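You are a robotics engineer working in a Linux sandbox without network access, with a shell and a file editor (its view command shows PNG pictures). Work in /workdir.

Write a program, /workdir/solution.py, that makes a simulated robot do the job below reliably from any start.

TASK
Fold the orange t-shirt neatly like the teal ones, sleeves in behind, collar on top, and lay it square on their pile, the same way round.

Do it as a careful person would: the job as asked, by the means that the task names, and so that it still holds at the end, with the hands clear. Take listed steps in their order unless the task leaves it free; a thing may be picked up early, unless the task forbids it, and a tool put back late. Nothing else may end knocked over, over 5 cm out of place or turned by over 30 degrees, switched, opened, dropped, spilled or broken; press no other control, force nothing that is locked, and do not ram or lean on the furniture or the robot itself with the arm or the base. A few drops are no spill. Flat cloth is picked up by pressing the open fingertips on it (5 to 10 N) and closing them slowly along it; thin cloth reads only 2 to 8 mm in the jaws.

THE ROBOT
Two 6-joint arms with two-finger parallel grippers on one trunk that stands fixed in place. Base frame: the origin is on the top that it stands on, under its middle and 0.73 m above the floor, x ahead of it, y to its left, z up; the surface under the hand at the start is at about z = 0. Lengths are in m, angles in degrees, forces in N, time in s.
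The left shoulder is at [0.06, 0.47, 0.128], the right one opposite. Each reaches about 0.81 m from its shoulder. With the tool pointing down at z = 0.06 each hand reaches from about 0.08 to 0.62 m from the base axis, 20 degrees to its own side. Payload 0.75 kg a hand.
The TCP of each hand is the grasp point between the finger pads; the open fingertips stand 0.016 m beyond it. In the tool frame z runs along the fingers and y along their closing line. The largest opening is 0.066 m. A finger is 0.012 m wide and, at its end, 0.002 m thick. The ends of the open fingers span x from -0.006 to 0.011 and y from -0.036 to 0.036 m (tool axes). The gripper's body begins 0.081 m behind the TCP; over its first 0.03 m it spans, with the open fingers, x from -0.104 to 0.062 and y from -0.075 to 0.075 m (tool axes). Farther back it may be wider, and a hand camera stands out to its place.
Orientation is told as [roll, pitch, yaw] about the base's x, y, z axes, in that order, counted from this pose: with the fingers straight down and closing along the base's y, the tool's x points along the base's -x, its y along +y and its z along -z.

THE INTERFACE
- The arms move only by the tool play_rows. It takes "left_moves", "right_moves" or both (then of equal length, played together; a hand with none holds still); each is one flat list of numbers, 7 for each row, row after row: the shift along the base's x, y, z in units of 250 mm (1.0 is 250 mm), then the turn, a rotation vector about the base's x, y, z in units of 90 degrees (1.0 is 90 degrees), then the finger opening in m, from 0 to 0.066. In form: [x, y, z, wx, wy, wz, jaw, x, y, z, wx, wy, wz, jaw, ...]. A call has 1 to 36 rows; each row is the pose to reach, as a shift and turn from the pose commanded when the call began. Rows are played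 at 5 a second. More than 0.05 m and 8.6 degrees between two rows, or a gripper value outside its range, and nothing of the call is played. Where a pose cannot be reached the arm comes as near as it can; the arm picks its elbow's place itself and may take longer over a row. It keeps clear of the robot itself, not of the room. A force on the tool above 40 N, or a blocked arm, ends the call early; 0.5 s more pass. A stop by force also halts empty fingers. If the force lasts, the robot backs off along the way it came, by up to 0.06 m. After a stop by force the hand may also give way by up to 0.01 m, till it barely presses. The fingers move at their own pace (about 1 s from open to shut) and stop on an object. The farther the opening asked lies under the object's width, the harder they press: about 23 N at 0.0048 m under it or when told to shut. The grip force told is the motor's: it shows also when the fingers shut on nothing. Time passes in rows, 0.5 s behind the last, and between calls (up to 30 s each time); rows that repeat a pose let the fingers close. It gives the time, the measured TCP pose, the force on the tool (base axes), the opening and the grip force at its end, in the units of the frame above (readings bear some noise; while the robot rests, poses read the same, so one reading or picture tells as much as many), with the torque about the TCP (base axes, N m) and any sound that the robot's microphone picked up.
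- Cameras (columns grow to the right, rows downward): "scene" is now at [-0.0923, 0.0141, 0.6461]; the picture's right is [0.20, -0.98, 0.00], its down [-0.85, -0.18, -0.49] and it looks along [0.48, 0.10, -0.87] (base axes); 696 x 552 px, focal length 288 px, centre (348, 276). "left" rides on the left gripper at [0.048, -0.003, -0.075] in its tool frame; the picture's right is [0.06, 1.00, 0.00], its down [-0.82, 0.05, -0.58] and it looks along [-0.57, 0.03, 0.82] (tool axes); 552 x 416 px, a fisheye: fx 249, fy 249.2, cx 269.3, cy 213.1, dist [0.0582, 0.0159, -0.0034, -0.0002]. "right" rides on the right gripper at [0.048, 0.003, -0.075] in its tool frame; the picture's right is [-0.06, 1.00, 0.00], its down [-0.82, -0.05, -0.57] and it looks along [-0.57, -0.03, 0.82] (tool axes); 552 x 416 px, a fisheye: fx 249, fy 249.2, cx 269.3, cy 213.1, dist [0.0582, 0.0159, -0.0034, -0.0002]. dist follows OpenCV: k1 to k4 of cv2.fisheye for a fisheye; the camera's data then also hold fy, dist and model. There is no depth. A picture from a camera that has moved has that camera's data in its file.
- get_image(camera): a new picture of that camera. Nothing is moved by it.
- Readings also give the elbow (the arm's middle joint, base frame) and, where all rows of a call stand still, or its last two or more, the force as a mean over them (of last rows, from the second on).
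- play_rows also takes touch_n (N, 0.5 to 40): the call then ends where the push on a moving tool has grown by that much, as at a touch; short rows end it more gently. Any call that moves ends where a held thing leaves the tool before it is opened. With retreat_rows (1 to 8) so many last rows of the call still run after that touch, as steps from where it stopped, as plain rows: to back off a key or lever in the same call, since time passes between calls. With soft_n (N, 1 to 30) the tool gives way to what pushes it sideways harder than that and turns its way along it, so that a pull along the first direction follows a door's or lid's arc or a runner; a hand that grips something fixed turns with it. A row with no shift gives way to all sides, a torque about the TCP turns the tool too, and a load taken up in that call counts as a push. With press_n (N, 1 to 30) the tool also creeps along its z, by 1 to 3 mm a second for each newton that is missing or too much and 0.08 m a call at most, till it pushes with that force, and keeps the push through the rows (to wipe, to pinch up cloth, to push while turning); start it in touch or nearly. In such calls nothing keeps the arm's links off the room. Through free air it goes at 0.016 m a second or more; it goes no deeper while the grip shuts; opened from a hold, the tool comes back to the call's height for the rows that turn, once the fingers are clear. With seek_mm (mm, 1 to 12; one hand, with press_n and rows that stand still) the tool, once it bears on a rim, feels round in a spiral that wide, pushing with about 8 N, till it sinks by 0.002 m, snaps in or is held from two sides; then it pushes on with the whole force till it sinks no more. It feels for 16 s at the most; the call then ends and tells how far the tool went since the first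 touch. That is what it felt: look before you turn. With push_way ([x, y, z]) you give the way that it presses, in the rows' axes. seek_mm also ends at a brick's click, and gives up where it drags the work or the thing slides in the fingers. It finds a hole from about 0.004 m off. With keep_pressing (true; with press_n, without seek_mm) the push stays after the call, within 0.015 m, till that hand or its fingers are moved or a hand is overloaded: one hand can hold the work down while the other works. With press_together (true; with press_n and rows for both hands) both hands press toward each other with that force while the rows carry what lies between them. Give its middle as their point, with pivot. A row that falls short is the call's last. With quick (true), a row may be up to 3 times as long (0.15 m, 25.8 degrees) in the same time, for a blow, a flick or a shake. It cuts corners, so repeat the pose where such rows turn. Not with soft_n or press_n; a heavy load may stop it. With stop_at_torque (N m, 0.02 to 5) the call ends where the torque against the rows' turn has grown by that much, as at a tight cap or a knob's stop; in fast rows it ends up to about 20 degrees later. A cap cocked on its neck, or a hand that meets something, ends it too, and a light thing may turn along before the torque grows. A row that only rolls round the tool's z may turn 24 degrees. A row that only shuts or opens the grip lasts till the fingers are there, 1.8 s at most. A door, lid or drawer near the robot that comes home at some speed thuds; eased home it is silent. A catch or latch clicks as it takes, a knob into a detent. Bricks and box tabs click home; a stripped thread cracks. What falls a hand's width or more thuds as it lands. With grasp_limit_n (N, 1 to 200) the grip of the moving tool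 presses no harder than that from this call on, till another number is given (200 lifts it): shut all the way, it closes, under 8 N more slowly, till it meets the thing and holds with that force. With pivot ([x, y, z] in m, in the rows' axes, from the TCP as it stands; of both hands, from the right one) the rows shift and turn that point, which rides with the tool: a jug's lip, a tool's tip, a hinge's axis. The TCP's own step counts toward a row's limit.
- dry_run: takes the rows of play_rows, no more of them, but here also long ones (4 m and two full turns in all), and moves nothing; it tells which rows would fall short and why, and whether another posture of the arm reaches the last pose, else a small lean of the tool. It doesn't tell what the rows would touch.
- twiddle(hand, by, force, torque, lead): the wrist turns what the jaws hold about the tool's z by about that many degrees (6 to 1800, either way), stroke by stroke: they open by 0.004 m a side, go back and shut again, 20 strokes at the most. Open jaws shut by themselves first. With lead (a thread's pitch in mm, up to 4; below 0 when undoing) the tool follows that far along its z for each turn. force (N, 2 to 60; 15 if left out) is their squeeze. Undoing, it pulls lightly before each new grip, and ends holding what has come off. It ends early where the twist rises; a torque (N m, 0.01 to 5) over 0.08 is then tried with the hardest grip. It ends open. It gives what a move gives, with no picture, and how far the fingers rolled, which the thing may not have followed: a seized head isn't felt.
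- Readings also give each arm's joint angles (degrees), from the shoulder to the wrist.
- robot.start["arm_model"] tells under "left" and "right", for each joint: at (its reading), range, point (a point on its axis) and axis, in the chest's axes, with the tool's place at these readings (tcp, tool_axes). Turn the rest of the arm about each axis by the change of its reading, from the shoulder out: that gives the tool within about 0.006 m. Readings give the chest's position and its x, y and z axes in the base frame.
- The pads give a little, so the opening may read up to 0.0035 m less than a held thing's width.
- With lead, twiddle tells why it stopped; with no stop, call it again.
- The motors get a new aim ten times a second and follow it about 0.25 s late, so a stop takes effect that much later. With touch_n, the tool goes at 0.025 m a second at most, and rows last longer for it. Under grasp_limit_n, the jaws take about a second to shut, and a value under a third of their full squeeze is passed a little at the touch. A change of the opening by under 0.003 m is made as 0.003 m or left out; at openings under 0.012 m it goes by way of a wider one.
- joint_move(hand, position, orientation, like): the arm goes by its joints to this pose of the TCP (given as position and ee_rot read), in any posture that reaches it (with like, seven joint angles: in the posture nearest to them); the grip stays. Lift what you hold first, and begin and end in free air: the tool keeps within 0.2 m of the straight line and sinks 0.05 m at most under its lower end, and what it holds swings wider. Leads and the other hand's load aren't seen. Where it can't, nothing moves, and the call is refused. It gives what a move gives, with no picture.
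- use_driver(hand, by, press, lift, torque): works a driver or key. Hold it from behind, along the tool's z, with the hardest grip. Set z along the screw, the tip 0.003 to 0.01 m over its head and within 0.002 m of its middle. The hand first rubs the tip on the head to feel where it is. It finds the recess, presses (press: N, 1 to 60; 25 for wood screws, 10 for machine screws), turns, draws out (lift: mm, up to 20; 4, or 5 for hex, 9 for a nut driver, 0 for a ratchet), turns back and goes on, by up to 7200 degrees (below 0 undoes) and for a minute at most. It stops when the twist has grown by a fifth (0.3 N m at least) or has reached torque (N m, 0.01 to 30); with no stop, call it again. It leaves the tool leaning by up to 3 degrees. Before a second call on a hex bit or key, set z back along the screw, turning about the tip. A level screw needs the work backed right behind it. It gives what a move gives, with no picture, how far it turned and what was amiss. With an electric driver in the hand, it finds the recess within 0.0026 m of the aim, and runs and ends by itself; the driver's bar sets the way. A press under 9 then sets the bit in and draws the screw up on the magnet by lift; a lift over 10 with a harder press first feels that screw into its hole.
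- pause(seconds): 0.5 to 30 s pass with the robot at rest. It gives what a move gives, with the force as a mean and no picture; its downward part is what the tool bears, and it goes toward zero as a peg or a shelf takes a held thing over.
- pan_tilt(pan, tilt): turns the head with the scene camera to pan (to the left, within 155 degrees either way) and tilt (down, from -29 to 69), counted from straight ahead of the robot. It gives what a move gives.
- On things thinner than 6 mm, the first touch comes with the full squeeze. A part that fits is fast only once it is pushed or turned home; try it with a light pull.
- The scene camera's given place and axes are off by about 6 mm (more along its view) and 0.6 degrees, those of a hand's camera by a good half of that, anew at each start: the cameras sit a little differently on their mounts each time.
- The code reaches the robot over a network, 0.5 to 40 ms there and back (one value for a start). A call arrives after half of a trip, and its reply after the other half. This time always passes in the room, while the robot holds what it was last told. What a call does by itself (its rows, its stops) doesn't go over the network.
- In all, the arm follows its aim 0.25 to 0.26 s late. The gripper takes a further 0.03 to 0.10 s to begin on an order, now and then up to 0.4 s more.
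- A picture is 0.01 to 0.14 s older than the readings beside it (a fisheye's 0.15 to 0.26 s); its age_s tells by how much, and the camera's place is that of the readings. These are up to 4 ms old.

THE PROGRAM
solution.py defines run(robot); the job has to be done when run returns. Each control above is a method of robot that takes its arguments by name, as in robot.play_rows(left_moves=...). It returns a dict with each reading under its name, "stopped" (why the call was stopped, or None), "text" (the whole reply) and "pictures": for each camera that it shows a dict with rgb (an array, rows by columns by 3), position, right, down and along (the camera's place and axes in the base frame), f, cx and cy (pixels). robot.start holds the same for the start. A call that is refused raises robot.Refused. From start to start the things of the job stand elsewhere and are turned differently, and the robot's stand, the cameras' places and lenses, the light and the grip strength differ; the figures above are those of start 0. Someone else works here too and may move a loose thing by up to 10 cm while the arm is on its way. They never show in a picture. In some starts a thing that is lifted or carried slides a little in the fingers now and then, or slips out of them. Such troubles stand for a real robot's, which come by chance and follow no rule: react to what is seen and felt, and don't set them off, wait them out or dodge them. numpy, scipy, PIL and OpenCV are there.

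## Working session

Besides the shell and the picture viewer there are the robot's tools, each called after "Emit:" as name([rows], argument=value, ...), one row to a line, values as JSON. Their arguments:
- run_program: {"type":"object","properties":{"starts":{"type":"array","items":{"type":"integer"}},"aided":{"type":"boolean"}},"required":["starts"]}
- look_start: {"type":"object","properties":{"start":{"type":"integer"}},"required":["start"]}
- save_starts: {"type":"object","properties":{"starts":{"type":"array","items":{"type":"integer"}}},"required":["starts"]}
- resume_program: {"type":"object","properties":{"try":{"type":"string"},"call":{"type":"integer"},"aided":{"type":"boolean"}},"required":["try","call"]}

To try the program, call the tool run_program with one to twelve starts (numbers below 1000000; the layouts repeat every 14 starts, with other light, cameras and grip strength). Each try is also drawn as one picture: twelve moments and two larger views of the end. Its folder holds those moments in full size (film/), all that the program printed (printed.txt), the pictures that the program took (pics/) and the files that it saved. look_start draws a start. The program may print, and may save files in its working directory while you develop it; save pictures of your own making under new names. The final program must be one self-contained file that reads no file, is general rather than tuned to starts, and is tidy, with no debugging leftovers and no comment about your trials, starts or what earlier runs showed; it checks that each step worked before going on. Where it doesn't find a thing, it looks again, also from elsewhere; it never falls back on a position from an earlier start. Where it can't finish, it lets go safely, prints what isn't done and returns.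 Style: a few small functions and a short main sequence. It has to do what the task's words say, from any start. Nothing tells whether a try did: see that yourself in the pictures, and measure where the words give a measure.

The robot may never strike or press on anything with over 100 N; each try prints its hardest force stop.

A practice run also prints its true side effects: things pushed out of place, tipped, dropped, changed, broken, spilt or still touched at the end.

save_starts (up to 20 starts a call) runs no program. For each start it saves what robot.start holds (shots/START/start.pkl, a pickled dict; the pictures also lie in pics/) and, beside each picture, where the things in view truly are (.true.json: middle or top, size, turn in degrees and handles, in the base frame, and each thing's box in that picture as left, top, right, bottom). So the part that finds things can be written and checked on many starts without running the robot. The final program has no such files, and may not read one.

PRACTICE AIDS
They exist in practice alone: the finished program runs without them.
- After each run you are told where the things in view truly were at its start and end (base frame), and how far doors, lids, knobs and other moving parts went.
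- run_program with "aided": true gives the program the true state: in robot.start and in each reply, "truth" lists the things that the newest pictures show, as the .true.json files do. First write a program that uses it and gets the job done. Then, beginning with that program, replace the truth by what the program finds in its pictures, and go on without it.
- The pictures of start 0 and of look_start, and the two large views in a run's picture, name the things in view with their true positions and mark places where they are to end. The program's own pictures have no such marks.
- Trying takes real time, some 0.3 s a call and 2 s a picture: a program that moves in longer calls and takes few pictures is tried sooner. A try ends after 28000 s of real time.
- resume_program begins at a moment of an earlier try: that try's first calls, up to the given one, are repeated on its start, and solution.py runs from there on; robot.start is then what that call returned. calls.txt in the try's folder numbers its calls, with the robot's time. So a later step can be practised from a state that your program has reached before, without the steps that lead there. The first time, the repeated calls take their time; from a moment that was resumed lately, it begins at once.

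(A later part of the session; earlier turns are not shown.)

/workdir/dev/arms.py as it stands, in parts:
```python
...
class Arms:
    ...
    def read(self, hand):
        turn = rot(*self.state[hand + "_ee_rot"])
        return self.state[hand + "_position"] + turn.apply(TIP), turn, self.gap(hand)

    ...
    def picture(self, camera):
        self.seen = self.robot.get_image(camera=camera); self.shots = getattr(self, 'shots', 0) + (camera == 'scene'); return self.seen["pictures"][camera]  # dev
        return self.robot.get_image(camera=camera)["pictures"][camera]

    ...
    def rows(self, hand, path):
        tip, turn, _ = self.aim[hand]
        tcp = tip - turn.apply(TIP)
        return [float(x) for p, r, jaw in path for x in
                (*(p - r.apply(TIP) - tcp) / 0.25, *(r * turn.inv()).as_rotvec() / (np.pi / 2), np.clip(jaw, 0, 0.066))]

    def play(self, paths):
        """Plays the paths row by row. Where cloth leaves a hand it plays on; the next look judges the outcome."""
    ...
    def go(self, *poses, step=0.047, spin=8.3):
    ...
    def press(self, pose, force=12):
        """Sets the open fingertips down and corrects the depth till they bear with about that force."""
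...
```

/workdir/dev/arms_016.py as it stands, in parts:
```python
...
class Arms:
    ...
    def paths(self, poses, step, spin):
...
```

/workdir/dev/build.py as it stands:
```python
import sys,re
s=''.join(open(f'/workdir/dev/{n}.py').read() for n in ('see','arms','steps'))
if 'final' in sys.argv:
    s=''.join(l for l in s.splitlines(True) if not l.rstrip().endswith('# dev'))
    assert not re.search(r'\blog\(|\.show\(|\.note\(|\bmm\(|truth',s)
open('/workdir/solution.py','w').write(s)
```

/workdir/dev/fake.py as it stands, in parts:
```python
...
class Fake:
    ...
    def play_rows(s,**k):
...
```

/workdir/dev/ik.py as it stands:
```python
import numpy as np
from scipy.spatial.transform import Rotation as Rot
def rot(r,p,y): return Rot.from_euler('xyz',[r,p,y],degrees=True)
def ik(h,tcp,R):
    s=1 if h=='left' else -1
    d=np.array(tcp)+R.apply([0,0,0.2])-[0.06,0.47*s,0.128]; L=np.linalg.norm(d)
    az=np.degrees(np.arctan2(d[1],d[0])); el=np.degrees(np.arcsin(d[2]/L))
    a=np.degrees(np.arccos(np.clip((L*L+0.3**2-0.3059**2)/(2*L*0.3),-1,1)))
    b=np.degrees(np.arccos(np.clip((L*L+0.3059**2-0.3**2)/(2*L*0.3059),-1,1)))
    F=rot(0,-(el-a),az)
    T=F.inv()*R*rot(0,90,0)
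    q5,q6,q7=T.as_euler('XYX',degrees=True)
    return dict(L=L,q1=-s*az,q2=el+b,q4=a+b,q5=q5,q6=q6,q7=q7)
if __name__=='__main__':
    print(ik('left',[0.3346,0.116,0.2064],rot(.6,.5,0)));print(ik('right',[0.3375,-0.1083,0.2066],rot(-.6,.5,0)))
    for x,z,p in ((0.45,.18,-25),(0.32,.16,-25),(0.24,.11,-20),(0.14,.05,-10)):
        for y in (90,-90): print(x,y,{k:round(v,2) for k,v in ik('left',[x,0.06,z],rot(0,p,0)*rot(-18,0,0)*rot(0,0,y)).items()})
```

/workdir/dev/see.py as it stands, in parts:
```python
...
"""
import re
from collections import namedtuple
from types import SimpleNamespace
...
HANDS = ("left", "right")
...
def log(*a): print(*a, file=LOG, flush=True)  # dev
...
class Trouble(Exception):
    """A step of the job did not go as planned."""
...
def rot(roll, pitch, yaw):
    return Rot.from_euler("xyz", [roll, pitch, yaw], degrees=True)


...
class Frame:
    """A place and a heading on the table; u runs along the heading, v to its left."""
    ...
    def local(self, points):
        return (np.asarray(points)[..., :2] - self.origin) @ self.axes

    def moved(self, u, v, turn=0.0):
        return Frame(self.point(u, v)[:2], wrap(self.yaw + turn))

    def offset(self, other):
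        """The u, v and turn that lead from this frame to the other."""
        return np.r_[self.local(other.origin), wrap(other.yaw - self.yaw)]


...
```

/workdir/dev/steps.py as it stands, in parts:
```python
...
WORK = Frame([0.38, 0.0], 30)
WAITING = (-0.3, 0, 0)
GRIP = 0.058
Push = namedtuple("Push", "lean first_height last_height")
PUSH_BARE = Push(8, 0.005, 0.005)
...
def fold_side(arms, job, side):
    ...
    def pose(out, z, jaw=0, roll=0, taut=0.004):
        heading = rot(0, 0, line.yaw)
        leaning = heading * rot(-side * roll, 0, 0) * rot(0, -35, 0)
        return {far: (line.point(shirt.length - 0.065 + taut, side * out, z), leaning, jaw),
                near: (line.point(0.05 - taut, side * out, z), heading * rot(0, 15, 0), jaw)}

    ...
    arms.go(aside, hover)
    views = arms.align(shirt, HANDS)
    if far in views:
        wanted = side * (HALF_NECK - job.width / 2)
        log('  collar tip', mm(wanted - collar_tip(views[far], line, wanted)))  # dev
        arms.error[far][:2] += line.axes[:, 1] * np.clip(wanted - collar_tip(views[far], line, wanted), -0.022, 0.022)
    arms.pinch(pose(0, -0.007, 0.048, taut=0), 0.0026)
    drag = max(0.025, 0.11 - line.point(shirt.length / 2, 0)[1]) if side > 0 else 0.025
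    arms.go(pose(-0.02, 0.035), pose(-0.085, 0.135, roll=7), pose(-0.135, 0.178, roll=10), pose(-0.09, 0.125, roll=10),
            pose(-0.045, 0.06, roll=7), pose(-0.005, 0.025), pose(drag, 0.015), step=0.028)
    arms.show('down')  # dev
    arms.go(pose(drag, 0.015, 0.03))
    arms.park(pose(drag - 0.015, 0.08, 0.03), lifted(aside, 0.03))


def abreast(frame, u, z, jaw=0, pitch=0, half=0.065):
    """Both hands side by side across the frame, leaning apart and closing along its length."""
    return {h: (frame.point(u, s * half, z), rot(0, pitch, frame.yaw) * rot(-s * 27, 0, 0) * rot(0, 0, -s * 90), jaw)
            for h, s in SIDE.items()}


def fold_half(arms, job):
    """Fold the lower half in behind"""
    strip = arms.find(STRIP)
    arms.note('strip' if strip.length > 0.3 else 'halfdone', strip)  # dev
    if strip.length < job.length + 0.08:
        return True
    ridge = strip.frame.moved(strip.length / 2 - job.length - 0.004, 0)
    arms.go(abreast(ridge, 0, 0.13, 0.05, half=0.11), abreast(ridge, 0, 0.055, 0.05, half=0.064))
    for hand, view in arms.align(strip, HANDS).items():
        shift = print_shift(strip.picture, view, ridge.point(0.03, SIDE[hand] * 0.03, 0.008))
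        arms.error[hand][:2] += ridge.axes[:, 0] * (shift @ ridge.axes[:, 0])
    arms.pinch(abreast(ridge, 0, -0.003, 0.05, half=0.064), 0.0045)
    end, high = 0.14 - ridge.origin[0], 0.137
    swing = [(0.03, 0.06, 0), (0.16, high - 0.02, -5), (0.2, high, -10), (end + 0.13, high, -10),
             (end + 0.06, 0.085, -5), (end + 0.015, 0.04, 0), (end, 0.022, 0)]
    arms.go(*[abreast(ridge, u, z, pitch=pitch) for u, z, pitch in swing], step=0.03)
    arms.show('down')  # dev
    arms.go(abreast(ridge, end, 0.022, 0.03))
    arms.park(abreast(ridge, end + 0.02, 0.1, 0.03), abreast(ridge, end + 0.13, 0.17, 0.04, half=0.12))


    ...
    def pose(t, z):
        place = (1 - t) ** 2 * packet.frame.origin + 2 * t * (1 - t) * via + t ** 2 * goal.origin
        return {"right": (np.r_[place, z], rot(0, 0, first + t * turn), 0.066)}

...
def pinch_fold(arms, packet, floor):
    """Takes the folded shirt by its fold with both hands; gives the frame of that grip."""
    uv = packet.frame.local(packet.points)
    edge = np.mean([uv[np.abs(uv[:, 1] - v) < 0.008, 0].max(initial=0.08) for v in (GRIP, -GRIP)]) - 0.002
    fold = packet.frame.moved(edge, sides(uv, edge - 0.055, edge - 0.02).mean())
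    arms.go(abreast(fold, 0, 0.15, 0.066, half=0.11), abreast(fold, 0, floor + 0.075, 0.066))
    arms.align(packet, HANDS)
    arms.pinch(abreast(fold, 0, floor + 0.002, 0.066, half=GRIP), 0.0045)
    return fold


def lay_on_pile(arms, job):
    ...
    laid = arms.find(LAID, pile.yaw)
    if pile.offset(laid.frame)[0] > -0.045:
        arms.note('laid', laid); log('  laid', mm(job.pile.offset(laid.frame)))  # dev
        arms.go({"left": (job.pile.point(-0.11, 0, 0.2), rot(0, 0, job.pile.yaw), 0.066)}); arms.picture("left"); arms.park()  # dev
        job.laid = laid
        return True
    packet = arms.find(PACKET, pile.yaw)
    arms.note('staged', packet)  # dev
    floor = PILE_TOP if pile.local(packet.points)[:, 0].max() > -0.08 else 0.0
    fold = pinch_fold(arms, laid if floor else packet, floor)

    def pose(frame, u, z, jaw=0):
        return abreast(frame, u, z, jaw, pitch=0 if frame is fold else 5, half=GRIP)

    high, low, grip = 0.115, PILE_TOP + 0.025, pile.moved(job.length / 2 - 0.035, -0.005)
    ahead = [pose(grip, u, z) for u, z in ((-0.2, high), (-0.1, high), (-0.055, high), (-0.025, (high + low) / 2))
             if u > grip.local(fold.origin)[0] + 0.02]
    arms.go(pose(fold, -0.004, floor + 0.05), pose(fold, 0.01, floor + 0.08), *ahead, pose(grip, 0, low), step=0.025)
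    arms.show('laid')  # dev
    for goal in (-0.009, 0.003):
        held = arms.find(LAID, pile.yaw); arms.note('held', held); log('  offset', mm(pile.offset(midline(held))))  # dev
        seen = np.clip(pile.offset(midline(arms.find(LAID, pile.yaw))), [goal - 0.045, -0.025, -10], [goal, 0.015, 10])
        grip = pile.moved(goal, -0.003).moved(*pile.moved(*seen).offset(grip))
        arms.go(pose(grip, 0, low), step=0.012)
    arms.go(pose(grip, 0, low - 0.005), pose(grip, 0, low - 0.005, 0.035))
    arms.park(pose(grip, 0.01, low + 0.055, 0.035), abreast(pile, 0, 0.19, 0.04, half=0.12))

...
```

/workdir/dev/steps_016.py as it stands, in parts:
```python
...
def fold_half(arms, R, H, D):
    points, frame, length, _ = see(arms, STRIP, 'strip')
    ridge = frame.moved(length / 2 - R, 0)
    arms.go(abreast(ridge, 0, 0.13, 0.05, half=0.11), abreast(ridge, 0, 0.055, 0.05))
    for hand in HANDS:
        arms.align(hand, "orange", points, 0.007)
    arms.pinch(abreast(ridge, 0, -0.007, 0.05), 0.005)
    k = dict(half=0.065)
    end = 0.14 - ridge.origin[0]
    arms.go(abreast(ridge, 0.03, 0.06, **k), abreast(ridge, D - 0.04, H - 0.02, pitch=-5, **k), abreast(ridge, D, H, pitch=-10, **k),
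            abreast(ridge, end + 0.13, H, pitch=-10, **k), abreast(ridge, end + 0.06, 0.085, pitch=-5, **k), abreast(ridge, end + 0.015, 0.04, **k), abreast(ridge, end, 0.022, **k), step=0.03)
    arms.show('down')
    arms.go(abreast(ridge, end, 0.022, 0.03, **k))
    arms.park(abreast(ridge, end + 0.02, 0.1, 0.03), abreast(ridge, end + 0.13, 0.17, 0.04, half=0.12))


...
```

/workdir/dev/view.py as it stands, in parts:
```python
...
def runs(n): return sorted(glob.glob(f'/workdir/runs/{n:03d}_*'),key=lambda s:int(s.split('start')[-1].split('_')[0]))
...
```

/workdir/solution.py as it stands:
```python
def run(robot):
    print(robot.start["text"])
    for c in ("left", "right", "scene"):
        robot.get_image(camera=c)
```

View /tmp/a.png

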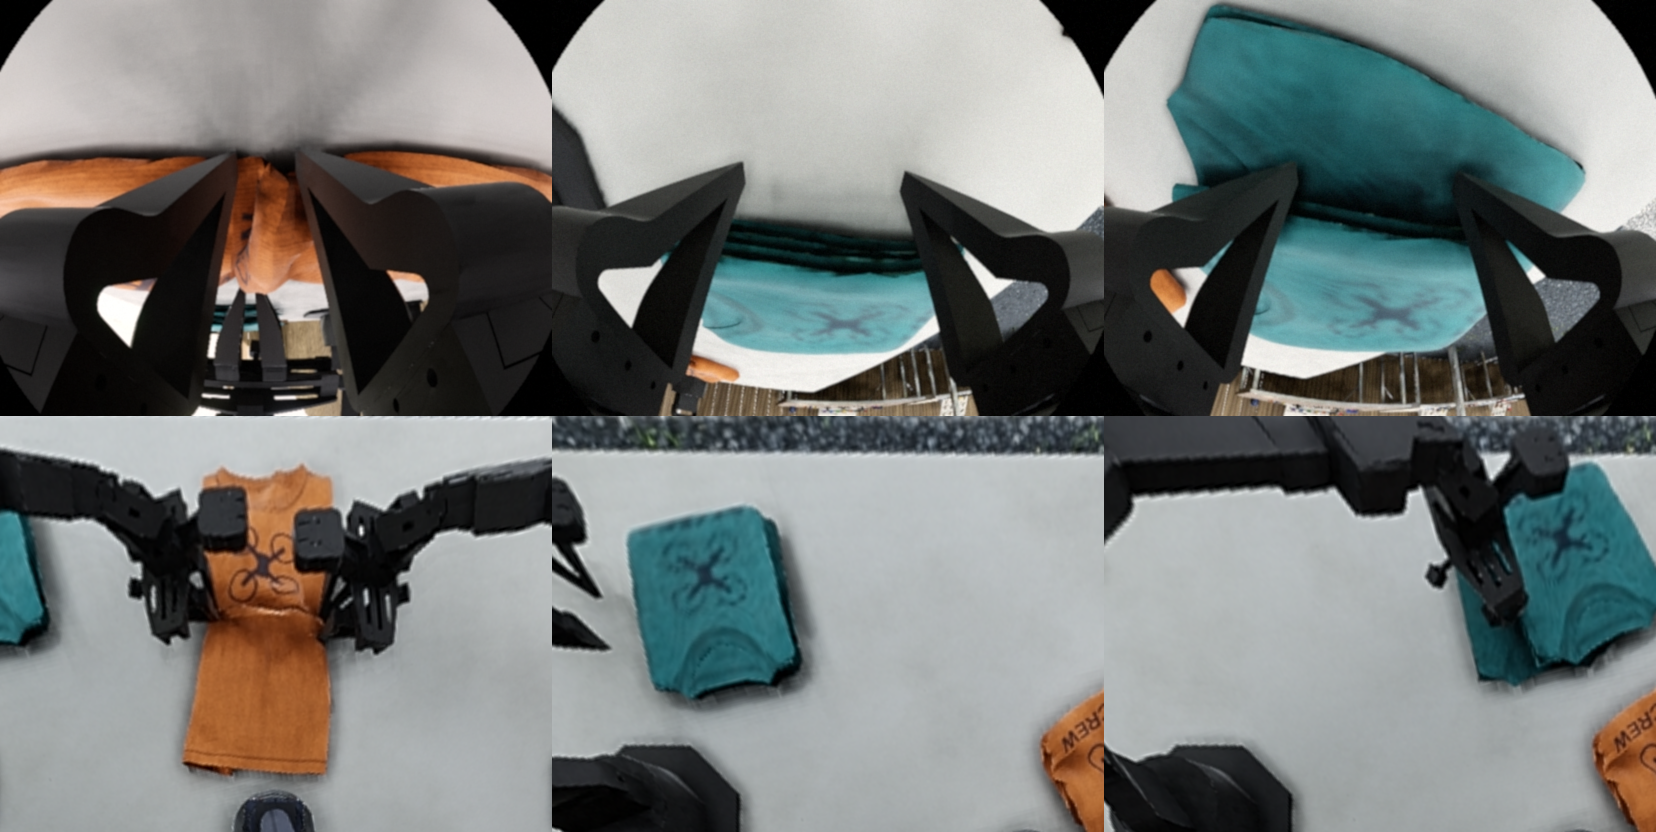

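```bash
cd /workdir && python3 dev/build.py && cat > dev/u2.py <<'E'
import sys,re; sys.path.insert(0,'/workdir/dev')
from view import *
for n in (18,19,20,21,22,23,25):
  for r in runs(n):
    if not os.path.exists(r+'/log.txt'): continue
    L=open(r+'/log.txt').read().split('\n')
    out=[];cur=None
    for l in L:
        m=re.match(r'see (\w+) ',l)
        if m and m[1] in('side','strip','staged'): out.append('| '+m[1])
        m=re.match(r'shut t=\S+ (\w) .*gap=(\S+) gf=(\S+)',l)
        if m: out.append(f"{m[1]}{float(m[2])*1e3:.1f}")
        if '!!' in l: out.append('!!'+l[8:70])
    print(n,r.split('start')[-1],' '.join(out))
E
python3 dev/u2.py; cat dev/fake.py | head -70
```

```text
18 76 | side l3.8 r3.5 | side r3.5 l3.8 | strip l6.7 r7.0 | staged l7.2 r5.5
18 77 | side | side | side l3.9 r3.6 | side r4.3 l3.6 | strip l7.8 r6.7 | staged l7.8 r7.1
18 78 | side l3.5 r5.1 | side r3.2 l3.5 | strip l5.4 r7.3 | staged l6.5 r7.3
18 79 | side l3.5 r3.5 | side | side r4.3 l3.2 | strip l8.5 r7.0 | staged l8.5 r6.5
18 80 | side l4.3 r2.2 r3.1 | side r3.7 l3.1 | strip l4.7 r6.5 | staged l7.4 r5.3
18 81 | side | side l2.7 r3.5 | side r3.5 l3.5 | strip l6.6 r7.4 | staged l7.0 r6.6
18 82 | side l4.3 r3.1 | side r4.0 l3.7 | strip l4.3 r7.4 l6.8 | staged l8.1 r7.4
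18 83 | side l3.6 r3.0 | side r3.2 l3.6 | strip l6.8 r6.2 | staged l8.0 r7.2
18 84 | side l3.5 r3.5 | side r3.5 l3.2 | strip l8.0 r7.0 | staged l4.0 r1.8 l8.0 r1.5 r1.5 | staged l4.5 r1.8 r1.8 r1.8 | staged l8.0 r1.8 r1.5 r1.5 | staged l8.0 r1.8 r1.8 r1.8 | staged l8.3 r1.8 r1.5 r1.5
18 85 | side l4.8 r3.1 | side r3.2 l3.2 | strip l3.6 r5.2 l3.9 l4.0 | staged l7.2 r7.2
18 86 | side l3.4 r3.4 | side r2.7 l3.1 | strip l4.4 r3.4 l4.1 r6.8 l5.1 | staged l7.5 r7.1
18 88 | side l3.6 r3.4 | side r3.4 l3.0 | strip l6.2 r4.8 | staged l7.0 r8.4
19 85 !!0.1 stopped in row 19 (left hand): the force on the tool passe !!4.0 None ['stops so far: 1, the hardest at 40 N'] !!7.8 None ['stops so far: 1, the hardest at 40 N'] !!9.5 None ['stops so far: 1, the hardest at 40 N'] !!3.5 None ['stops so far: 1, the hardest at 40 N'] !!7.6 None ['stops so far: 1, the hardest at 40 N'] !!0.6 None ['stops so far: 1, the hardest at 40 N'] !!2.4 None ['stops so far: 1, the hardest at 40 N'] !!6.7 None ['stops so far: 1, the hardest at 40 N'] !!9.8 None ['stops so far: 1, the hardest at 40 N'] !!3.7 None ['stops so far: 1, the hardest at 40 N'] !!5.2 None ['stops so far: 1, the hardest at 40 N'] !!9.5 None ['stops so far: 1, the hardest at 40 N'] !!4.2 None ['stops so far: 1, the hardest at 40 N'] !!7.0 None ['stops so far: 1, the hardest at 40 N'] !!8.5 None ['stops so far: 1, the hardest at 40 N'] !!2.8 None ['stops so far: 1, the hardest at 40 N'] !!6.5 None ['stops so far: 1, the hardest at 40 N']
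20 87 | side l3.5 r3.5 | side r3.5 l4.1 | strip l6.7 r4.1 r7.2 | staged l8.4 r7.0
20 89 | side l3.5 r3.2 | side r3.6 l3.4 | strip l6.3 r5.7 | staged l7.7 r6.8
20 90 | side l3.6 r4.2 | side r3.6 l3.9 | strip l6.3 r4.2 r4.8 | staged l4.5 r7.2
20 91 | side l7.8 r3.2 | side r5.3 l3.7 | strip l4.8 r7.6 | staged l8.5 r7.6
20 93 | side l3.5 r3.7 | side r3.3 l3.3 | strip l6.2 r6.4 | staged l7.5 r8.1
20 94 | side l3.4 r3.5 | side r3.5 l3.0 | strip l6.1 r6.5 | staged l4.2 r8.6 l7.2
20 95 | side l3.4 r3.1 | side r3.6 l3.6 | strip l5.9 r4.5 | staged l5.6 r6.7
20 97 | side l3.2 r4.1 | side r3.5 l3.2 | strip l6.4 r4.9 | staged l6.7 r7.5
20 98 | side l3.5 r3.5 | side r3.5 l3.8 | strip l4.2 r6.3 l6.3 | staged l4.2 r7.3 l3.2 l6.6
20 99 | side l3.9 r3.1 | side r3.5 l3.5 | strip l6.2 r3.9 r5.9 | staged l7.0 r7.4
20 100 | side l3.5 r3.0 | side r4.0 l3.2 | strip l6.5 r7.0 | staged l7.0 r6.3
20 102 | side l3.5 r3.2 | side r6.4 l3.8 | strip l4.2 r5.8 l7.0 | staged l7.4 r7.4
21 87 | staged l7.8 r7.5
22 95 | staged l7.0 r6.2
23 103 | side l3.4 r3.2 | side r4.5 l3.2 | strip l7.0 r6.8 | staged l7.0 r6.8
23 104 | side l3.4 r4.2 | side r3.8 l3.0 | strip l6.1 r6.5 | staged l7.2 r6.1
23 106 | side l3.2 r6.4 | side r3.2 l4.0 | strip l6.4 r6.4 | staged l7.6 r6.0
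23 107 | side l3.9 r3.6 | side r3.1 l3.1 | strip l6.9 r6.0 | staged l7.4 r7.2
23 109 | side l3.2 r3.4 | side r3.5 l3.5 | strip l7.3 r7.4 | staged l2.3 r7.2 l7.2
23 110 | side l3.2 r3.7 | side r2.9 l3.4 | strip l6.5 r6.1 | staged l7.7 r6.5
23 111 | side l4.2 r3.7 | side r4.5 l3.0 | strip l7.0 r7.5 | staged l6.7 r7.8
23 112 | side l3.6 r4.0 | side r2.9 l4.0 | strip l6.1 r7.6 | staged l7.6 r6.5
23 113 | side l3.8 r3.4 | side r5.8 l3.2 | strip l4.8 r6.7 | staged l7.0 r7.8
23 114 | side l3.9 r3.6 | side r3.3 l3.9 | strip l6.9 r3.0 r7.5 | staged l6.3 r7.2
23 115 | side l3.5 r3.7 | side r3.5 l3.0 | strip l7.3 r6.3 | staged l7.5 r7.3
23 116 | side l3.5 r3.5 | side r3.5 l2.9 | strip l6.1 r6.1 | staged l6.4 r6.4
25 117 | side l3.5 r3.2 | side r3.5 l3.8 | strip l7.0 r4.6 | staged l7.8 r7.0
25 118 | side l4.0 r3.2 | side r7.3 l3.7 | strip l4.3 r4.5 l7.5 | staged l6.7 r7.5
25 122 | side l3.4 r2.3 r2.9 | side r2.9 l2.9 | strip l6.7 r7.6 | staged l7.1 r6.1
25 125 | side l4.4 r3.1 | side r3.3 l3.5 | strip l7.3 r6.8 | staged l6.6 r7.5
25 127 | side l4.3 r2.9 | side r4.3 l4.4 | strip l6.1 r6.6 | staged l8.2 r7.1
import pickle,json,sys,os,numpy as np,cv2
sys.path.insert(0,'/workdir/dev')
from ik import ik,rot,Rot
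src=open('/workdir/solution.py').read()
os.chdir('/tmp')
class Fake:
    class Refused(Exception): pass
    def __init__(s,k):
        s.start=pickle.load(open(f'/workdir/shots/{k}/start.pkl','rb')); s.start['truth']=json.load(open(f'/workdir/shots/{k}/pics/000_scene.true.json'))['things']; s.t=0
        s.st=dict(s.start); s.P={h:(np.array(s.start[h+'_position']),rot(*s.start[h+'_ee_rot'])) for h in ('left','right')}; s.st['truth']=[]
    def pts(s,h,p,R):
        B=np.array([[x,y,z] for x in np.linspace(-0.104,0.075,6) for y in np.linspace(-0.075,0.075,5) for z in (-0.081,-0.111)]+[[0,0,-0.15],[0,0,-0.2]])
        return p+R.apply(B*[-1,1,-1])
    def play_rows(s,**k):
        hs=[h for h in ('left','right') if h+'_moves' in k]; M={h:np.array(k[h+'_moves']).reshape(-1,7) for h in hs}; n=len(M[hs[0]]); P0=dict(s.P); bad={}
        assert n<=36
        for i in range(n):
            for h in hs:
                m=M[h][i]; p=P0[h][0]+m[:3]*.25; R=Rot.from_rotvec(m[3:6]*np.pi/2)*P0[h][1]
                a=np.degrees((R*s.P[h][1].inv()).magnitude()); b=np.linalg.norm(p-s.P[h][0]); s.P[h]=(p,R)
                if a>8.6 or b>0.05: bad['long'+h]=(i,round(a,1),round(b,4))
                q=ik(h,p,R)
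                if q['L']>0.598 or abs(q['q7'])>168 or q['q6']>123 or q['q6']<12 or abs(q['q5'])>100 or q['q4']>150: bad['ik'+h]=(i,p.round(2).tolist(),{a:round(float(b),2) for a,b in q.items()})
                if np.hypot(p[0]-0.06,abs(p[1])-0.47)<0.185: bad['base'+h]=(i,p.round(3).tolist())
                B=s.pts(h,p,R); dm=np.hypot(B[:,0],B[:,1]).min()
                if dm<0.04: bad['mast'+h]=(i,round(dm,3))
                s.st[h+'_position']=p.tolist(); s.st[h+'_ee_rot']=R.as_euler('xyz',degrees=True).tolist(); s.st[h+'_finger_gap']=max(m[6],0.007); s.st[h+'_ft_force']=[0,0,10]
            a,b=[s.pts(h,*s.P[h]) for h in ('left','right')]; d=np.linalg.norm(a[:,None]-b[None],axis=-1).min()
            if d<0.028 and d<bad.get('hands',(0,1))[1]: bad['hands']=(i,round(d,3))
        if bad: print('  t',round(s.t,1),[f.name for f in __import__('traceback').extract_stack()[2:-3]],bad)
        s.t+=n*.2+.5; s.st['t']=round(s.t,1)
        return s.st
    def get_image(s,camera): return dict(pictures=s.start['pictures'])
    def pan_tilt(s,**k): return s.st
def poly(F,P):
    P=np.array([F.point(u,v)[:2] for u,v in P]); Q=np.roll(P,-1,0)
    return np.vstack([np.linspace(a,b,int(np.linalg.norm(a-b)/0.002),endpoint=False) for a,b in zip(P,Q)])
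def shape(L,vl,vr):
    def half(v): return [(-L/2,v),(L/2-0.025,v),(L/2,0.055)] if v<0.12 else [(-L/2,v),(0.05,v),(0.03,0.21),(0.12,0.25),(L/2-0.025,0.093),(L/2,0.055)]
    return half(vl)+[(L/2-0.018,0)]+[(u,-v) for u,v in half(vr)[::-1]]
if __name__=='__main__':
  for k in map(int,sys.argv[1:]):
    G={};exec(src,G);f=Fake(k);Fr=G['Frame']; T=f.start['truth']; t=max(T[1:3],key=lambda t:t['centre'][2]); f.st['text']=''; f.st['stopped']=None
    y0=T[0]['centre'][1]
    W=dict(teal=poly(Fr(t['centre'][:2],t['yaw']+90),shape(.215,.092,.092)),orange=poly(Fr([0.285,y0],1.9),shape(.45,.166,.166)))
    G['outline']=lambda pic,th:W[th.colour]
    G['match_view']=lambda *a:None
    pk=G['Arms'].park
    def park(a,*v):
        pk(a,*v); fr=sys._getframe(1); n=fr.f_code.co_name; L=fr.f_locals
        if n=='fold_side': W.update(orange=poly(Fr([0.285,max(y0+0.02,0.02)],1.9),shape(.45,.087,.166 if L['side']>0 else .087)))
        if n=='fold_half': W.update(orange=poly(Fr([0.25,0.02],1.9),shape(.23,.095,.095)))
        if n=='turn_packet': W.update(orange=poly(L['goal'].moved(0,0,180),shape(.23,.095,.095)))
        if n=='push_pile': W[L['sight'].thing.colour]=poly(L['frames'][-1].moved(0,0,180),shape(.215,.092,.092))
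        if n=='lay_on_pile': W.update(orange=W['teal'])
    G['Arms'].park=park
    G['run'](f);print(k,round(f.t)); os.system('grep -E "TROUBLE|  home " log.txt | tail -1')
```

```bash
cd /workdir && cat dev/ev.py | head -30; cat > dev/u3.py <<'E'
import sys,re,ast; sys.path.insert(0,'/workdir/dev')
from view import *
from see import Frame
def tr(L,tag,last=True):
    i=[k for k,l in enumerate(L) if l.startswith('see '+tag+' ')]
    if not i: return None
    i=i[-1] if last else i[0]
    m=re.match(r'see \w+ \w+ \S+ (\[.*?\]) (\S+) (\[.*?\])',L[i]); F=Frame(np.array(eval(m[1]))/1e3,float(m[2])); size=eval(m[3])
    for l in L[i+1:i+6]:
        t=re.match(r'   truth orange (\[.*?\]) corners (\[\[.*?\]\]) own (\[\[.*?\]\]) neck (\[.*?\]) top (\S+)',l)
        if t: return F,size,[np.array(eval(t[k]))/1e3 for k in (1,2,3,4)],float(t[5])
if __name__=='__main__':
 for n in map(int,sys.argv[1:]):
  for r in runs(n):
    if not os.path.exists(r+'/log.txt'): continue
    L=open(r+'/log.txt').read().split('\n'); out=[]
    for tag in ('halfdone','staged','laid'):
        t=tr(L,tag)
        if not t: continue
        F,size,(c,cor,own,neck),top=t
        if tag=='halfdone': F=F.moved(0,0,180)
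        m=lambda x:np.round(F.local(x)*1e3).astype(int).tolist()
        out.append(f"{tag[:4]} {size} hem {m(own[:2])} top {top*1e3:.0f}")
    print(n,r.split('start')[-1],' | '.join(out))
E
python3 dev/u3.py 20 23 25
```

```text
import sys,re; sys.path.insert(0,'/workdir/dev')
from view import *
from see import *
def truths(L,tag):
    m=re.search(r'see '+tag+r' .*\n((?:   truth.*\n)+)',L)
    if not m: return None
    o=re.search(r'truth orange (\[.*?\]) corners (\[\[.*?\]\]) own (\[\[.*?\]\]) neck (\[.*?\]) top ([\d.]+)',m[1])
    t=[(np.array(eval(a))/1e3,float(b)) for a,b in re.findall(r'truth teal (\[.*?\]) ([-\d.]+)',m[1])]
    t.sort(key=lambda x:-x[0][2])
    return [np.array(eval(x))/1e3 for x in o.groups()[:4]]+[float(o[5])],[Frame(c[:2],y-90) for c,y in t]
if __name__=='__main__':
  for r in runs(int(sys.argv[1])):
    L=open(r+'/log.txt').read(); k=r.split('start')[1]
    for tag in sys.argv[2:]:
        T=truths(L,tag)
        if not T: continue
        (c,cor,own,neck,topz),teal=T; F=teal[0]
        m=lambda x:np.round(F.local(x)*1e3).astype(int).tolist()
        s=re.search(r'see '+tag+r' \w+ [\d.]+ (\[.*?\]) (\S+) (\[.*?\])',L)
        print(k,tag,'c',m(c),'corners',m(cor),'neck',m(neck),'top',topz,'| seen',m(np.array(eval(s[1]))/1e3),round(float(s[2])-F.yaw,1),s[3],'| slab2',m(teal[-1].origin),teal[-1].yaw-F.yaw)
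20 87 half [220, 180] hem [[61, -8], [57, 19]] top 43 | stag [222, 170] hem [[38, -16], [28, 10]] top 40 | laid [225, 171] hem [[-98, -24], [-105, 8]] top 78
20 89 half [216, 181] hem [[40, -18], [42, 28]] top 41 | stag [219, 172] hem [[48, -37], [40, 9]] top 42 | laid [226, 182] hem [[-94, -34], [-95, 28]] top 74
20 90 half [226, 173] hem [[31, 10], [32, 27]] top 43 | stag [227, 167] hem [[32, -14], [33, 4]] top 42 | laid [230, 172] hem [[-85, -25], [-86, 3]] top 77
20 91 half [217, 181] hem [[23, -31], [15, -4]] top 42 | stag [223, 173] hem [[48, -33], [31, -8]] top 39 | laid [223, 172] hem [[-86, -26], [-73, 9]] top 71
20 93 half [222, 176] hem [[25, -11], [38, 32]] top 43 | stag [228, 173] hem [[34, -31], [44, 13]] top 38 | laid [227, 184] hem [[-99, -37], [-92, 14]] top 74
20 94 half [221, 189] hem [[-9, -24], [7, -1]] top 37 | stag [221, 183] hem [[1, -19], [15, 10]] top 35 | laid [226, 183] hem [[-83, -27], [-80, 15]] top 76
20 95 half [215, 176] hem [[17, -10], [21, 23]] top 41 | stag [224, 167] hem [[45, -27], [51, 8]] top 41 | laid [223, 171] hem [[-70, -24], [-73, 9]] top 74
20 97 half [222, 190] hem [[51, -33], [48, 39]] top 39 | stag [220, 183] hem [[63, -37], [61, 37]] top 38 | laid [213, 191] hem [[-95, -40], [-94, 29]] top 76
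20 98 half [216, 176] hem [[14, -27], [33, 19]] top 43 | stag [222, 164] hem [[17, -41], [30, 7]] top 40 | laid [230, 170] hem [[-87, -39], [-87, 27]] top 81
20 99 half [232, 182] hem [[42, -20], [33, 7]] top 40 | stag [238, 175] hem [[40, -15], [28, 12]] top 40 | laid [237, 180] hem [[-89, -19], [-80, 11]] top 73
20 100 half [223, 183] hem [[24, -24], [31, 8]] top 46 | stag [230, 178] hem [[34, -21], [39, 10]] top 45 | laid [232, 185] hem [[-81, -26], [-76, 21]] top 77
20 102 half [220, 183] hem [[-5, -38], [20, 13]] top 40 | stag [221, 170] hem [[-4, -48], [19, 7]] top 38 | laid [223, 171] hem [[-85, -40], [-85, 26]] top 71
23 103 half [220, 194] hem [[17, -23], [15, -10]] top 43 | stag [226, 188] hem [[34, -43], [24, -27]] top 42 | laid [221, 182] hem [[-80, -40], [-76, -6]] top 74
23 104 half [231, 187] hem [[41, -2], [44, 34]] top 40 | stag [233, 180] hem [[19, -10], [24, 26]] top 38 | laid [243, 178] hem [[-98, -17], [-99, 33]] top 75
23 106 half [233, 188] hem [[31, -31], [34, 40]] top 36 | stag [238, 184] hem [[48, -42], [47, 31]] top 36 | laid [241, 186] hem [[-74, -56], [-76, 24]] top 72
23 107 half [225, 182] hem [[64, 2], [52, 26]] top 42 | stag [229, 172] hem [[59, 12], [47, 37]] top 44 | laid [222, 179] hem [[-94, 7], [-88, 46]] top 75
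23 109 half [223, 198] hem [[33, -74], [35, 15]] top 41 | stag [229, 190] hem [[30, -69], [31, 24]] top 43 | laid [232, 192] hem [[-87, -60], [-81, 36]] top 75
23 110 half [217, 184] hem [[26, -39], [38, 20]] top 48 | stag [225, 176] hem [[33, -51], [39, 11]] top 49 | laid [220, 177] hem [[-77, -58], [-80, 10]] top 77
23 111 half [221, 199] hem [[39, -39], [40, 31]] top 39 | stag [223, 197] hem [[43, -31], [44, 40]] top 39 | laid [219, 201] hem [[-97, -42], [-94, 40]] top 72
23 112 half [216, 176] hem [[28, -41], [45, 39]] top 42 | stag [221, 167] hem [[42, -39], [56, 43]] top 42 | laid [221, 182] hem [[-81, -24], [-74, 61]] top 76
23 113 half [235, 194] hem [[32, -27], [33, 33]] top 41 | stag [236, 188] hem [[44, -32], [40, 28]] top 39 | laid [238, 198] hem [[-82, -36], [-75, 30]] top 78
23 114 half [228, 200] hem [[27, -33], [-10, 22]] top 38 | stag [228, 193] hem [[15, -29], [-20, 28]] top 38 | laid [231, 193] hem [[-94, -31], [-70, 43]] top 74
23 115 half [227, 189] hem [[38, -19], [39, 33]] top 38 | stag [230, 184] hem [[32, -19], [33, 31]] top 38 | laid [235, 187] hem [[-77, -20], [-84, 44]] top 71
23 116 half [224, 191] hem [[-28, -57], [23, -14]] top 37 | stag [223, 180] hem [[-34, -58], [17, -14]] top 35 | laid [222, 182] hem [[-93, -49], [-102, 29]] top 71
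25 117 half [223, 179] hem [[48, -21], [41, 6]] top 40 | stag [229, 169] hem [[60, -19], [48, 11]] top 39 | laid [229, 185] hem [[-78, -22], [-74, 30]] top 73
25 118 half [228, 188] hem [[5, -29], [26, 25]] top 41 | stag [232, 181] hem [[15, -40], [32, 18]] top 41 | laid [235, 187] hem [[-77, -44], [-63, 31]] top 76
25 122 half [222, 186] hem [[39, -25], [43, -14]] top 43 | stag [223, 181] hem [[12, -8], [12, 3]] top 37 | laid [227, 184] hem [[-109, -1], [-106, 24]] top 75
25 125 half [223, 169] hem [[38, 23], [50, -12]] top 43 | stag [225, 165] hem [[23, 37], [35, 2]] top 42 | laid [218, 164] hem [[-101, 27], [-100, 5]] top 80
25 127 half [218, 187] hem [[44, -25], [37, 17]] top 39 | stag [222, 181] hem [[49, -19], [41, 24]] top 39 | laid [219, 185] hem [[-85, -25], [-88, 20]] top 72
```

```bash
cd /workdir && grep -l "left the tool" runs/*/log.txt | wc -l; grep -h -B2 "left the tool" runs/*/log.txt | cut -c1-190 | head -40; grep -c "out of reach" runs/*/log.txt | grep -v ":0"; cat dev/arms.py | sed -n 20,180p
```

```text
1
shut t=53.6 l tip=[273, 55, 9] cmd=[273, 55, 9] rot=[-0.3, -27.2, -86.8] F=[0.2, 0.6, 3.6] T=[0.05, 0.02, -0.05] gap=0.0157 gf=0.1
shut t=53.6 r tip=[282, -46, 11] cmd=[282, -46, 11] rot=[-1.1, -27.7, 93.2] F=[-0.2, 0.4, 6.5] T=[-0.16, 0.16, 0.14] gap=0.0157 gf=0.0
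   !! stopped in row 6 (right hand): the held thing left the tool; the commanded pose is now the measured one ['stopped in row 6 (right hand): the held thing left the tool; the commanded pos
runs/007_start6/log.txt:2
runs/007_start7/log.txt:1
runs/007_start9/log.txt:2
runs/012_start2/log.txt:2
runs/012_start4/log.txt:2
    return {h: (p + [0, 0, dz], r, j if jaw is None else jaw) for h, (p, r, j) in pose.items()}


class Arms:
    """Moves the hands through poses: by hand, the fingertips' place in the scene camera's map, turn and opening."""

    def __init__(self, robot):
        self.robot, self.state, self.view = robot, robot.start, None
        self.error = {h: np.zeros(3) for h in HANDS}
        self.aim = {h: self.read(h) for h in HANDS}

    def read(self, hand):
        turn = rot(*self.state[hand + "_ee_rot"])
        return self.state[hand + "_position"] + turn.apply(TIP), turn, self.gap(hand)

    def gap(self, hand):
        return self.state[hand + "_finger_gap"]

    def picture(self, camera):
        self.seen = self.robot.get_image(camera=camera); self.shots = getattr(self, 'shots', 0) + (camera == 'scene'); return self.seen["pictures"][camera]  # dev
        return self.robot.get_image(camera=camera)["pictures"][camera]

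    def show(s, tag, hs=HANDS):  # dev
        for h in hs: r = s.state; log(f"{tag} t={r['t']} {h[0]} tip={mm(s.read(h)[0])} aim={mm(s.aim[h][0])} rot={r[h+'_ee_rot']} F={r[h+'_ft_force']} gap={r[h+'_finger_gap']} gf={r[h+'_grasp_force']}")  # dev
    def note(s, tag, sight=None):  # dev
        if sight: log('see', tag, sight.thing[0], s.state['t'], mm(sight.frame.origin), round(sight.frame.yaw, 1), mm(sight[4:]), 'fill', round(area(sight.points) / sight.length / sight.width, 3), 'collar', mm(collar_ahead(sight)))  # dev
        for t in s.seen.get('truth', []):  # dev
            if 'orange' in t['name']: log('   truth orange', mm(t['centre']), 'corners', mm(t['corners']), 'own', mm(t['own_corners']), 'neck', mm(t['neck']), 'top', t['top_z'])  # dev
            elif 'teal' in t['name']: log('   truth teal', mm(t['centre']), t['yaw'])  # dev
        log('   pic', tag, s.shots)  # dev
    def find(self, thing, near=0):
        """Looks for the thing, if need be with the head turned elsewhere; `near` is its expected heading."""
        for view in VIEWS:
            if view != self.view:
                self.robot.pan_tilt(pan=view[0], tilt=view[1])
                self.view = view
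            pic = self.picture("scene")
            points = outline(pic, thing)
            if area(points) > 0.022:
                return Sight(thing, pic, points, *box(points, near))
        raise Trouble(f"no {thing.colour} shirt is to be seen")

    def align(self, sight, hands):
        """Checks that the thing still lies as seen, and measures the hovering hands' error against it."""
        now, contour = outline(self.picture("scene"), sight.thing), sight.points.astype("f4")
        astray = sum(cv2.pointPolygonTest(contour, tuple(p), True) < -0.012 for p in now.tolist())
        fits = {hand: match_view(self.picture(hand), self.read(hand)[0], sight) for hand in hands}
        log('  astray', astray, len(now), [h for h in hands if not fits[h]] and 'ALIGN FAILED')  # dev
        if astray > (0.15 if all(fits.values()) else 0.05) * len(now):
            raise Trouble("the shirt has been moved")
        views = {}
        for hand in filter(fits.get, hands):
            self.error[hand][:2], views[hand] = fits[hand]
        return views

    def rows(self, hand, path):
        tip, turn, _ = self.aim[hand]
        tcp = tip - turn.apply(TIP)
        return [float(x) for p, r, jaw in path for x in
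                (*(p - r.apply(TIP) - tcp) / 0.25, *(r * turn.inv()).as_rotvec() / (np.pi / 2), np.clip(jaw, 0, 0.066))]

    def play(self, paths):
        """Plays the paths row by row. Where cloth leaves a hand it plays on; the next look judges the outcome."""
        for _ in range(12):
            part = {h: path[:36] for h, path in paths.items()}
            self.state = self.robot.play_rows(**{h + "_moves": self.rows(h, p) for h, p in part.items()})
            cut = self.state["stopped"] or ("out of reach" if "out of reach" in self.state["text"] else None)
            ex = [l for l in self.state["text"].split('\n') if not l.startswith(('left_','right_','chest','head','t:')) and 'joints allow' not in l]  # dev
            if ex or cut: log('   !!', self.state['t'], cut, ex)  # dev
            done = max(map(int, re.findall(r"row (\d+)", cut)[:1]), default=1) - 1 if cut else 36
            for h, p in part.items():
                self.aim[h] = (*self.read(h)[:2], p[-1][2]) if cut else p[-1]
            if cut and "left the tool" not in cut:
                raise Trouble(cut)
            paths = {h: path[done:] for h, path in paths.items()}
            if not any(paths.values()):
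                return
            if cut:
                lead = self.between({h: self.aim[h] for h in paths}, {h: p[0] for h, p in paths.items()}, 0.03, 7)
                paths = {h: lead[h] + path[1:] for h, path in paths.items()}
        raise Trouble("the move was stopped again and again")

    @staticmethod
    def between(first, last, step, spin):
        """Paths from one pose to another in even rows."""
        turns = {h: (last[h][1] * first[h][1].inv()).as_rotvec() for h in last}
        count = max(max(np.linalg.norm(last[h][0] - first[h][0]) / step,
                        np.degrees(np.linalg.norm(turns[h])) / spin) for h in last)

        def blend(hand, t):
            (p0, turn, jaw0), (p1, _, jaw1) = first[hand], last[hand]
            return (1 - t) * p0 + t * p1, Rot.from_rotvec(t * turns[hand]) * turn, (1 - t) * jaw0 + t * jaw1

        return {h: [blend(h, t) for t in np.linspace(0, 1, int(count) + 2)[1:]] for h in last}

    def go(self, *poses, step=0.047, spin=8.3):
        paths, last = {h: [] for h in poses[0]}, self.aim
        for pose in poses:
            goal = {h: (p - self.error[h], reachable(h, p - self.error[h], r), jaw) for h, (p, r, jaw) in pose.items()}
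            for h, path in self.between(last, goal, step, spin).items():
                paths[h] += path
            last = goal
        self.play(paths)

    def press(self, pose, force=12):
        """Sets the open fingertips down and corrects the depth till they bear with about that force."""
        self.go(lifted(pose, 0.022), lifted(pose, 0.006), pose, step=0.017)
        for _ in range(4):
            self.show('press', pose)  # dev
            excess = {h: self.state[h + "_ft_force"][2] - force for h in pose}
            if all(-3 < e < 6 for e in excess.values()):
                break
            pose = {h: (p + [0, 0, np.clip(excess[h] / 900, -0.008, 0.006)], r, j) for h, (p, r, j) in pose.items()}
            self.go(pose)
        return pose

    def shut(self, hands):
        """Closes the fingers slowly along the cloth and eases the pressure as they meet."""
        openings = np.arange(self.aim[hands[0]][2] - 0.007, 0.0135, -0.007)
        plan = [(-0.0012 * (1 - i % 2), jaw) for i, jaw in enumerate(openings)] + [(0.0015 * i, 0) for i in range(1, 6)]
        self.play({h: [(self.aim[h][0] + [0, 0, dz], self.aim[h][1], jaw) for dz, jaw in plan] for h in hands})

    def pinch(self, pose, thickness):
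        """Pinches the cloth with each hand; where the jaws hold less than that thickness, again a bit farther in."""
        for attempt in range(3):
            if attempt:
                for hand, (_, turn, _) in pose.items():
                    self.error[hand][:2] -= turn.apply([0, 0, -0.012])[:2]
                self.go(*[lifted(pose, 0.03)] * 3, step=0.02)
            self.press(pose, 12 + 2 * attempt)
            self.shut(list(pose))
            self.show('shut', pose)  # dev
            pose = {h: pose[h] for h in pose if not thickness <= self.gap(h) < 0.02}
            if not pose:
                return
        if min(map(self.gap, pose)) < thickness / 2:
            raise Trouble("the fingers did not get hold of the cloth")

    def park(self, *via):
        """Takes the hands up and aside, out of the scene camera's view of the table."""
        hands = via[0] if via else HANDS
        self.go(*via, {h: (np.array([0.38, 0.25 * SIDE[h], 0.21]), rot(0, 0, 0), 0.05) for h in hands})

    def let_go(self):
        """Lowers what the hands hold, opens them and withdraws them upward."""
        def at(hand, z, jaw, unwind=0.0):
            tip, turn, _ = self.read(hand)
            yaw = SIDE[hand] * (wrap(SIDE[hand] * turn.as_euler("xyz", degrees=True)[2] + 55) - 55)
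            return np.r_[tip[:2] + self.error[hand][:2], z(tip[2])], rot(0, 0, -unwind * yaw) * turn, jaw

        holding = [h for h in HANDS if self.gap(h) < 0.02]
        try:
            if holding:
                down = {h: at(h, lambda z: min(z, 0.07), 0) for h in holding}
                self.go(down, *[lifted(down, 0, 0.035)] * 2, step=0.03)
            self.park(*[{h: at(h, lambda z: max(z, 0.15), 0.04, unwind) for h in HANDS} for unwind in (0, 0.4)])
        except (Trouble, self.robot.Refused) as trouble:
            print("The hands could not withdraw:", trouble)
```

```bash
cd /workdir && grep -h "out of reach" runs/012_start2/log.txt runs/007_start7/log.txt | cut -c1-500; cat > dev/sub.py <<'E'
def sub(path, old, new):
    s=open(path).read()
    assert s.count(old)==1,(path,old,s.count(old))
    open(path,'w').write(s.replace(old,new))
E
python3 - <<'E'
import sys; sys.path.insert(0,'dev')
from sub import sub
s=open('dev/arms.py').read()
a=s.index('    def play(self, paths):'); b=s.index('    @staticmethod')
s=s[:a]+'''    def play(self, paths):
        """Plays the paths row by row. After a stop, both hands are commanded from where they stand."""
        for first in range(0, max(map(len, paths.values())), 36):
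            part = {h: path[first:first + 36] for h, path in paths.items()}
            self.state = self.robot.play_rows(**{h + "_moves": self.rows(h, p) for h, p in part.items()})
            self.aim.update({h: p[-1] for h, p in part.items()})
            cut = self.state["stopped"] or ("out of reach" if "out of reach" in self.state["text"] else None)
            ex = [l for l in self.state["text"].split('\\n') if not l.startswith(('left_','right_','chest','head','t:','stops so')) and 'joints allow' not in l]  # dev
            if ex or cut: log('   !!', self.state['t'], cut, ex)  # dev
            if cut:
                self.aim = {h: (*self.read(h)[:2], self.aim[h][2]) for h in HANDS}
                raise Trouble(cut)

'''+s[b:]
open('dev/arms.py','w').write(s)
sub('dev/see.py','import re\n','')
sub('dev/arms.py','''    def park(self, *via):''','''    def carry(self, *poses, step):
        """Carries pinched cloth through the poses; if it slips from a hand, lays it back where it was taken."""
        taken = {h: (p + self.error[h] + [0, 0, 0.015], r, 0) for h, (p, r, _) in self.aim.items()}
        try:
            self.go(*poses, step=step)
        except Trouble:
            self.go(taken, step=step)
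            raise

    def park(self, *via):''')
sub('dev/arms.py','''            self.press(pose, 12 + 2 * attempt)
''','''            self.press(pose)
            if thickness > 0.004: log('   pic press', self.state['t'], list(pose)); [self.picture(h) for h in pose]  # dev
''')
sub('dev/steps.py','''    arms.go(pose(-0.02, 0.035), pose(-0.085, 0.135, roll=7), pose(-0.135, 0.178, roll=10), pose(-0.09, 0.125, roll=10),
            pose(-0.045, 0.06, roll=7), pose(-0.005, 0.025), pose(drag, 0.015), step=0.028)
''','''    swing = [(-0.02, 0.035, 0), (-0.085, 0.135, 7), (-0.135, 0.178, 10), (-0.09, 0.125, 10),
             (-0.045, 0.06, 7), (-0.005, 0.025, 0), (drag, 0.015, 0)]
    arms.carry(*[pose(out, z, roll=roll) for out, z, roll in swing], step=0.028)
''')
sub('dev/steps.py','GRIP = 0.058\n','')
sub('dev/steps.py','''pitch=0, half=0.065):''','''pitch=0, half=GRIP):''')
sub('dev/steps.py','rot(-s * 27, 0, 0)','rot(-s * 33, 0, 0)')
sub('dev/steps.py','WAITING = (-0.3, 0, 0)\n','WAITING = (-0.3, 0, 0)\nGRIP = 0.049\n')
sub('dev/steps.py','abreast(ridge, 0, 0.055, 0.05, half=0.064))','abreast(ridge, 0, 0.055, 0.05))')
sub('dev/steps.py','abreast(ridge, 0, -0.003, 0.05, half=0.064)','abreast(ridge, 0, -0.002, 0.05)')
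sub('dev/steps.py','arms.go(*[abreast(ridge, u, z, pitch=pitch) for','arms.carry(*[abreast(ridge, u, z, pitch=pitch) for')
sub('dev/steps.py','floor + 0.002, 0.066, half=GRIP)','floor + 0.002, 0.066)')
sub('dev/steps.py','''pitch=0 if frame is fold else 5, half=GRIP)''','''pitch=0 if frame is fold else 5)''')
sub('dev/steps.py','''    arms.go(pose(fold, -0.004, floor + 0.05), pose(fold, 0.01, floor + 0.08), *ahead, pose(grip, 0, low), step=0.025)
''','''    arms.carry(pose(fold, -0.004, floor + 0.05), pose(fold, 0.01, floor + 0.08), step=0.025)
    arms.go(*ahead, pose(grip, 0, low), step=0.025)
''')
sub('dev/steps.py','.max() > -0.08 else 0.0','.max() > -0.14 else 0.0')
E
sed -n '/^def pinch_fold/,/^def return_pile/p' dev/steps.py | grep -v "# dev"; python3 dev/build.py && timeout 500 python3 dev/fake.py 0 4 2>&1 | cut -c1-330 | tail -25
```

```text
   !! 115.8 out of reach ['left hand out of reach, approached as far as the arm can: row 15 (row 15: joint 6 at its end (1 is at the shoulder); short by 0.004 m and 2.0 degrees)']
TROUBLE out of reach
   !! None ['left hand out of reach, approached as far as the arm can: row 8 (row 8: joint 6 at its end (1 is at the shoulder); short by 0.011 m and 1.0 degrees)']
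def pinch_fold(arms, packet, floor):
    """Takes the folded shirt by its fold with both hands; gives the frame of that grip."""
    uv = packet.frame.local(packet.points)
    edge = np.mean([uv[np.abs(uv[:, 1] - v) < 0.008, 0].max(initial=0.08) for v in (GRIP, -GRIP)]) - 0.002
    fold = packet.frame.moved(edge, sides(uv, edge - 0.055, edge - 0.02).mean())
    arms.go(abreast(fold, 0, 0.15, 0.066, half=0.11), abreast(fold, 0, floor + 0.075, 0.066))
    arms.align(packet, HANDS)
    arms.pinch(abreast(fold, 0, floor + 0.002, 0.066), 0.0045)
    return fold


def lay_on_pile(arms, job):
    """Draw the folded shirt onto the pile"""
    pile = job.pile
    laid = arms.find(LAID, pile.yaw)
    if pile.offset(laid.frame)[0] > -0.045:
        job.laid = laid
        return True
    packet = arms.find(PACKET, pile.yaw)
    floor = PILE_TOP if pile.local(packet.points)[:, 0].max() > -0.14 else 0.0
    fold = pinch_fold(arms, laid if floor else packet, floor)

    def pose(frame, u, z, jaw=0):
        return abreast(frame, u, z, jaw, pitch=0 if frame is fold else 5)

    high, low, grip = 0.115, PILE_TOP + 0.025, pile.moved(job.length / 2 - 0.035, -0.005)
    ahead = [pose(grip, u, z) for u, z in ((-0.2, high), (-0.1, high), (-0.055, high), (-0.025, (high + low) / 2))
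             if u > grip.local(fold.origin)[0] + 0.02]
    arms.carry(pose(fold, -0.004, floor + 0.05), pose(fold, 0.01, floor + 0.08), step=0.025)
    arms.go(*ahead, pose(grip, 0, low), step=0.025)
    for goal in (-0.009, 0.003):
        seen = np.clip(pile.offset(midline(arms.find(LAID, pile.yaw))), [goal - 0.045, -0.025, -10], [goal, 0.015, 10])
        grip = pile.moved(goal, -0.003).moved(*pile.moved(*seen).offset(grip))
        arms.go(pose(grip, 0, low), step=0.012)
    arms.go(pose(grip, 0, low - 0.005), pose(grip, 0, low - 0.005, 0.035))
    arms.park(pose(grip, 0.01, low + 0.055, 0.035), abreast(pile, 0, 0.19, 0.04, half=0.12))


def return_pile(arms, job):
  home [-1, 0, 0] clearance 0
  home [-1, 0, 0] clearance 0
The shirt lies folded on the pile
0 129
The shirt lies folded on the pile
4 128
```

```bash
cd /workdir && python3 - <<'E'
import sys; sys.path.insert(0,'dev')
from sub import sub
sub('dev/arms.py','''                self.aim = {h: (*self.read(h)[:2], self.aim[h][2]) for h in HANDS}
''','''                for hand in HANDS if self.state["stopped"] else part:
                    self.aim[hand] = (*self.read(hand)[:2], self.aim[hand][2])
''')
sub('dev/steps.py','pile.offset(laid.frame)[0] > -0.045','pile.offset(laid.frame)[0] > -0.025')
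E
python3 dev/build.py && timeout 500 python3 dev/fake.py 2 2>&1 | cut -c1-330 | tail
```

```text
  home [-17, 0, 0] clearance 16
The shirt lies folded on the pile
2 129
```

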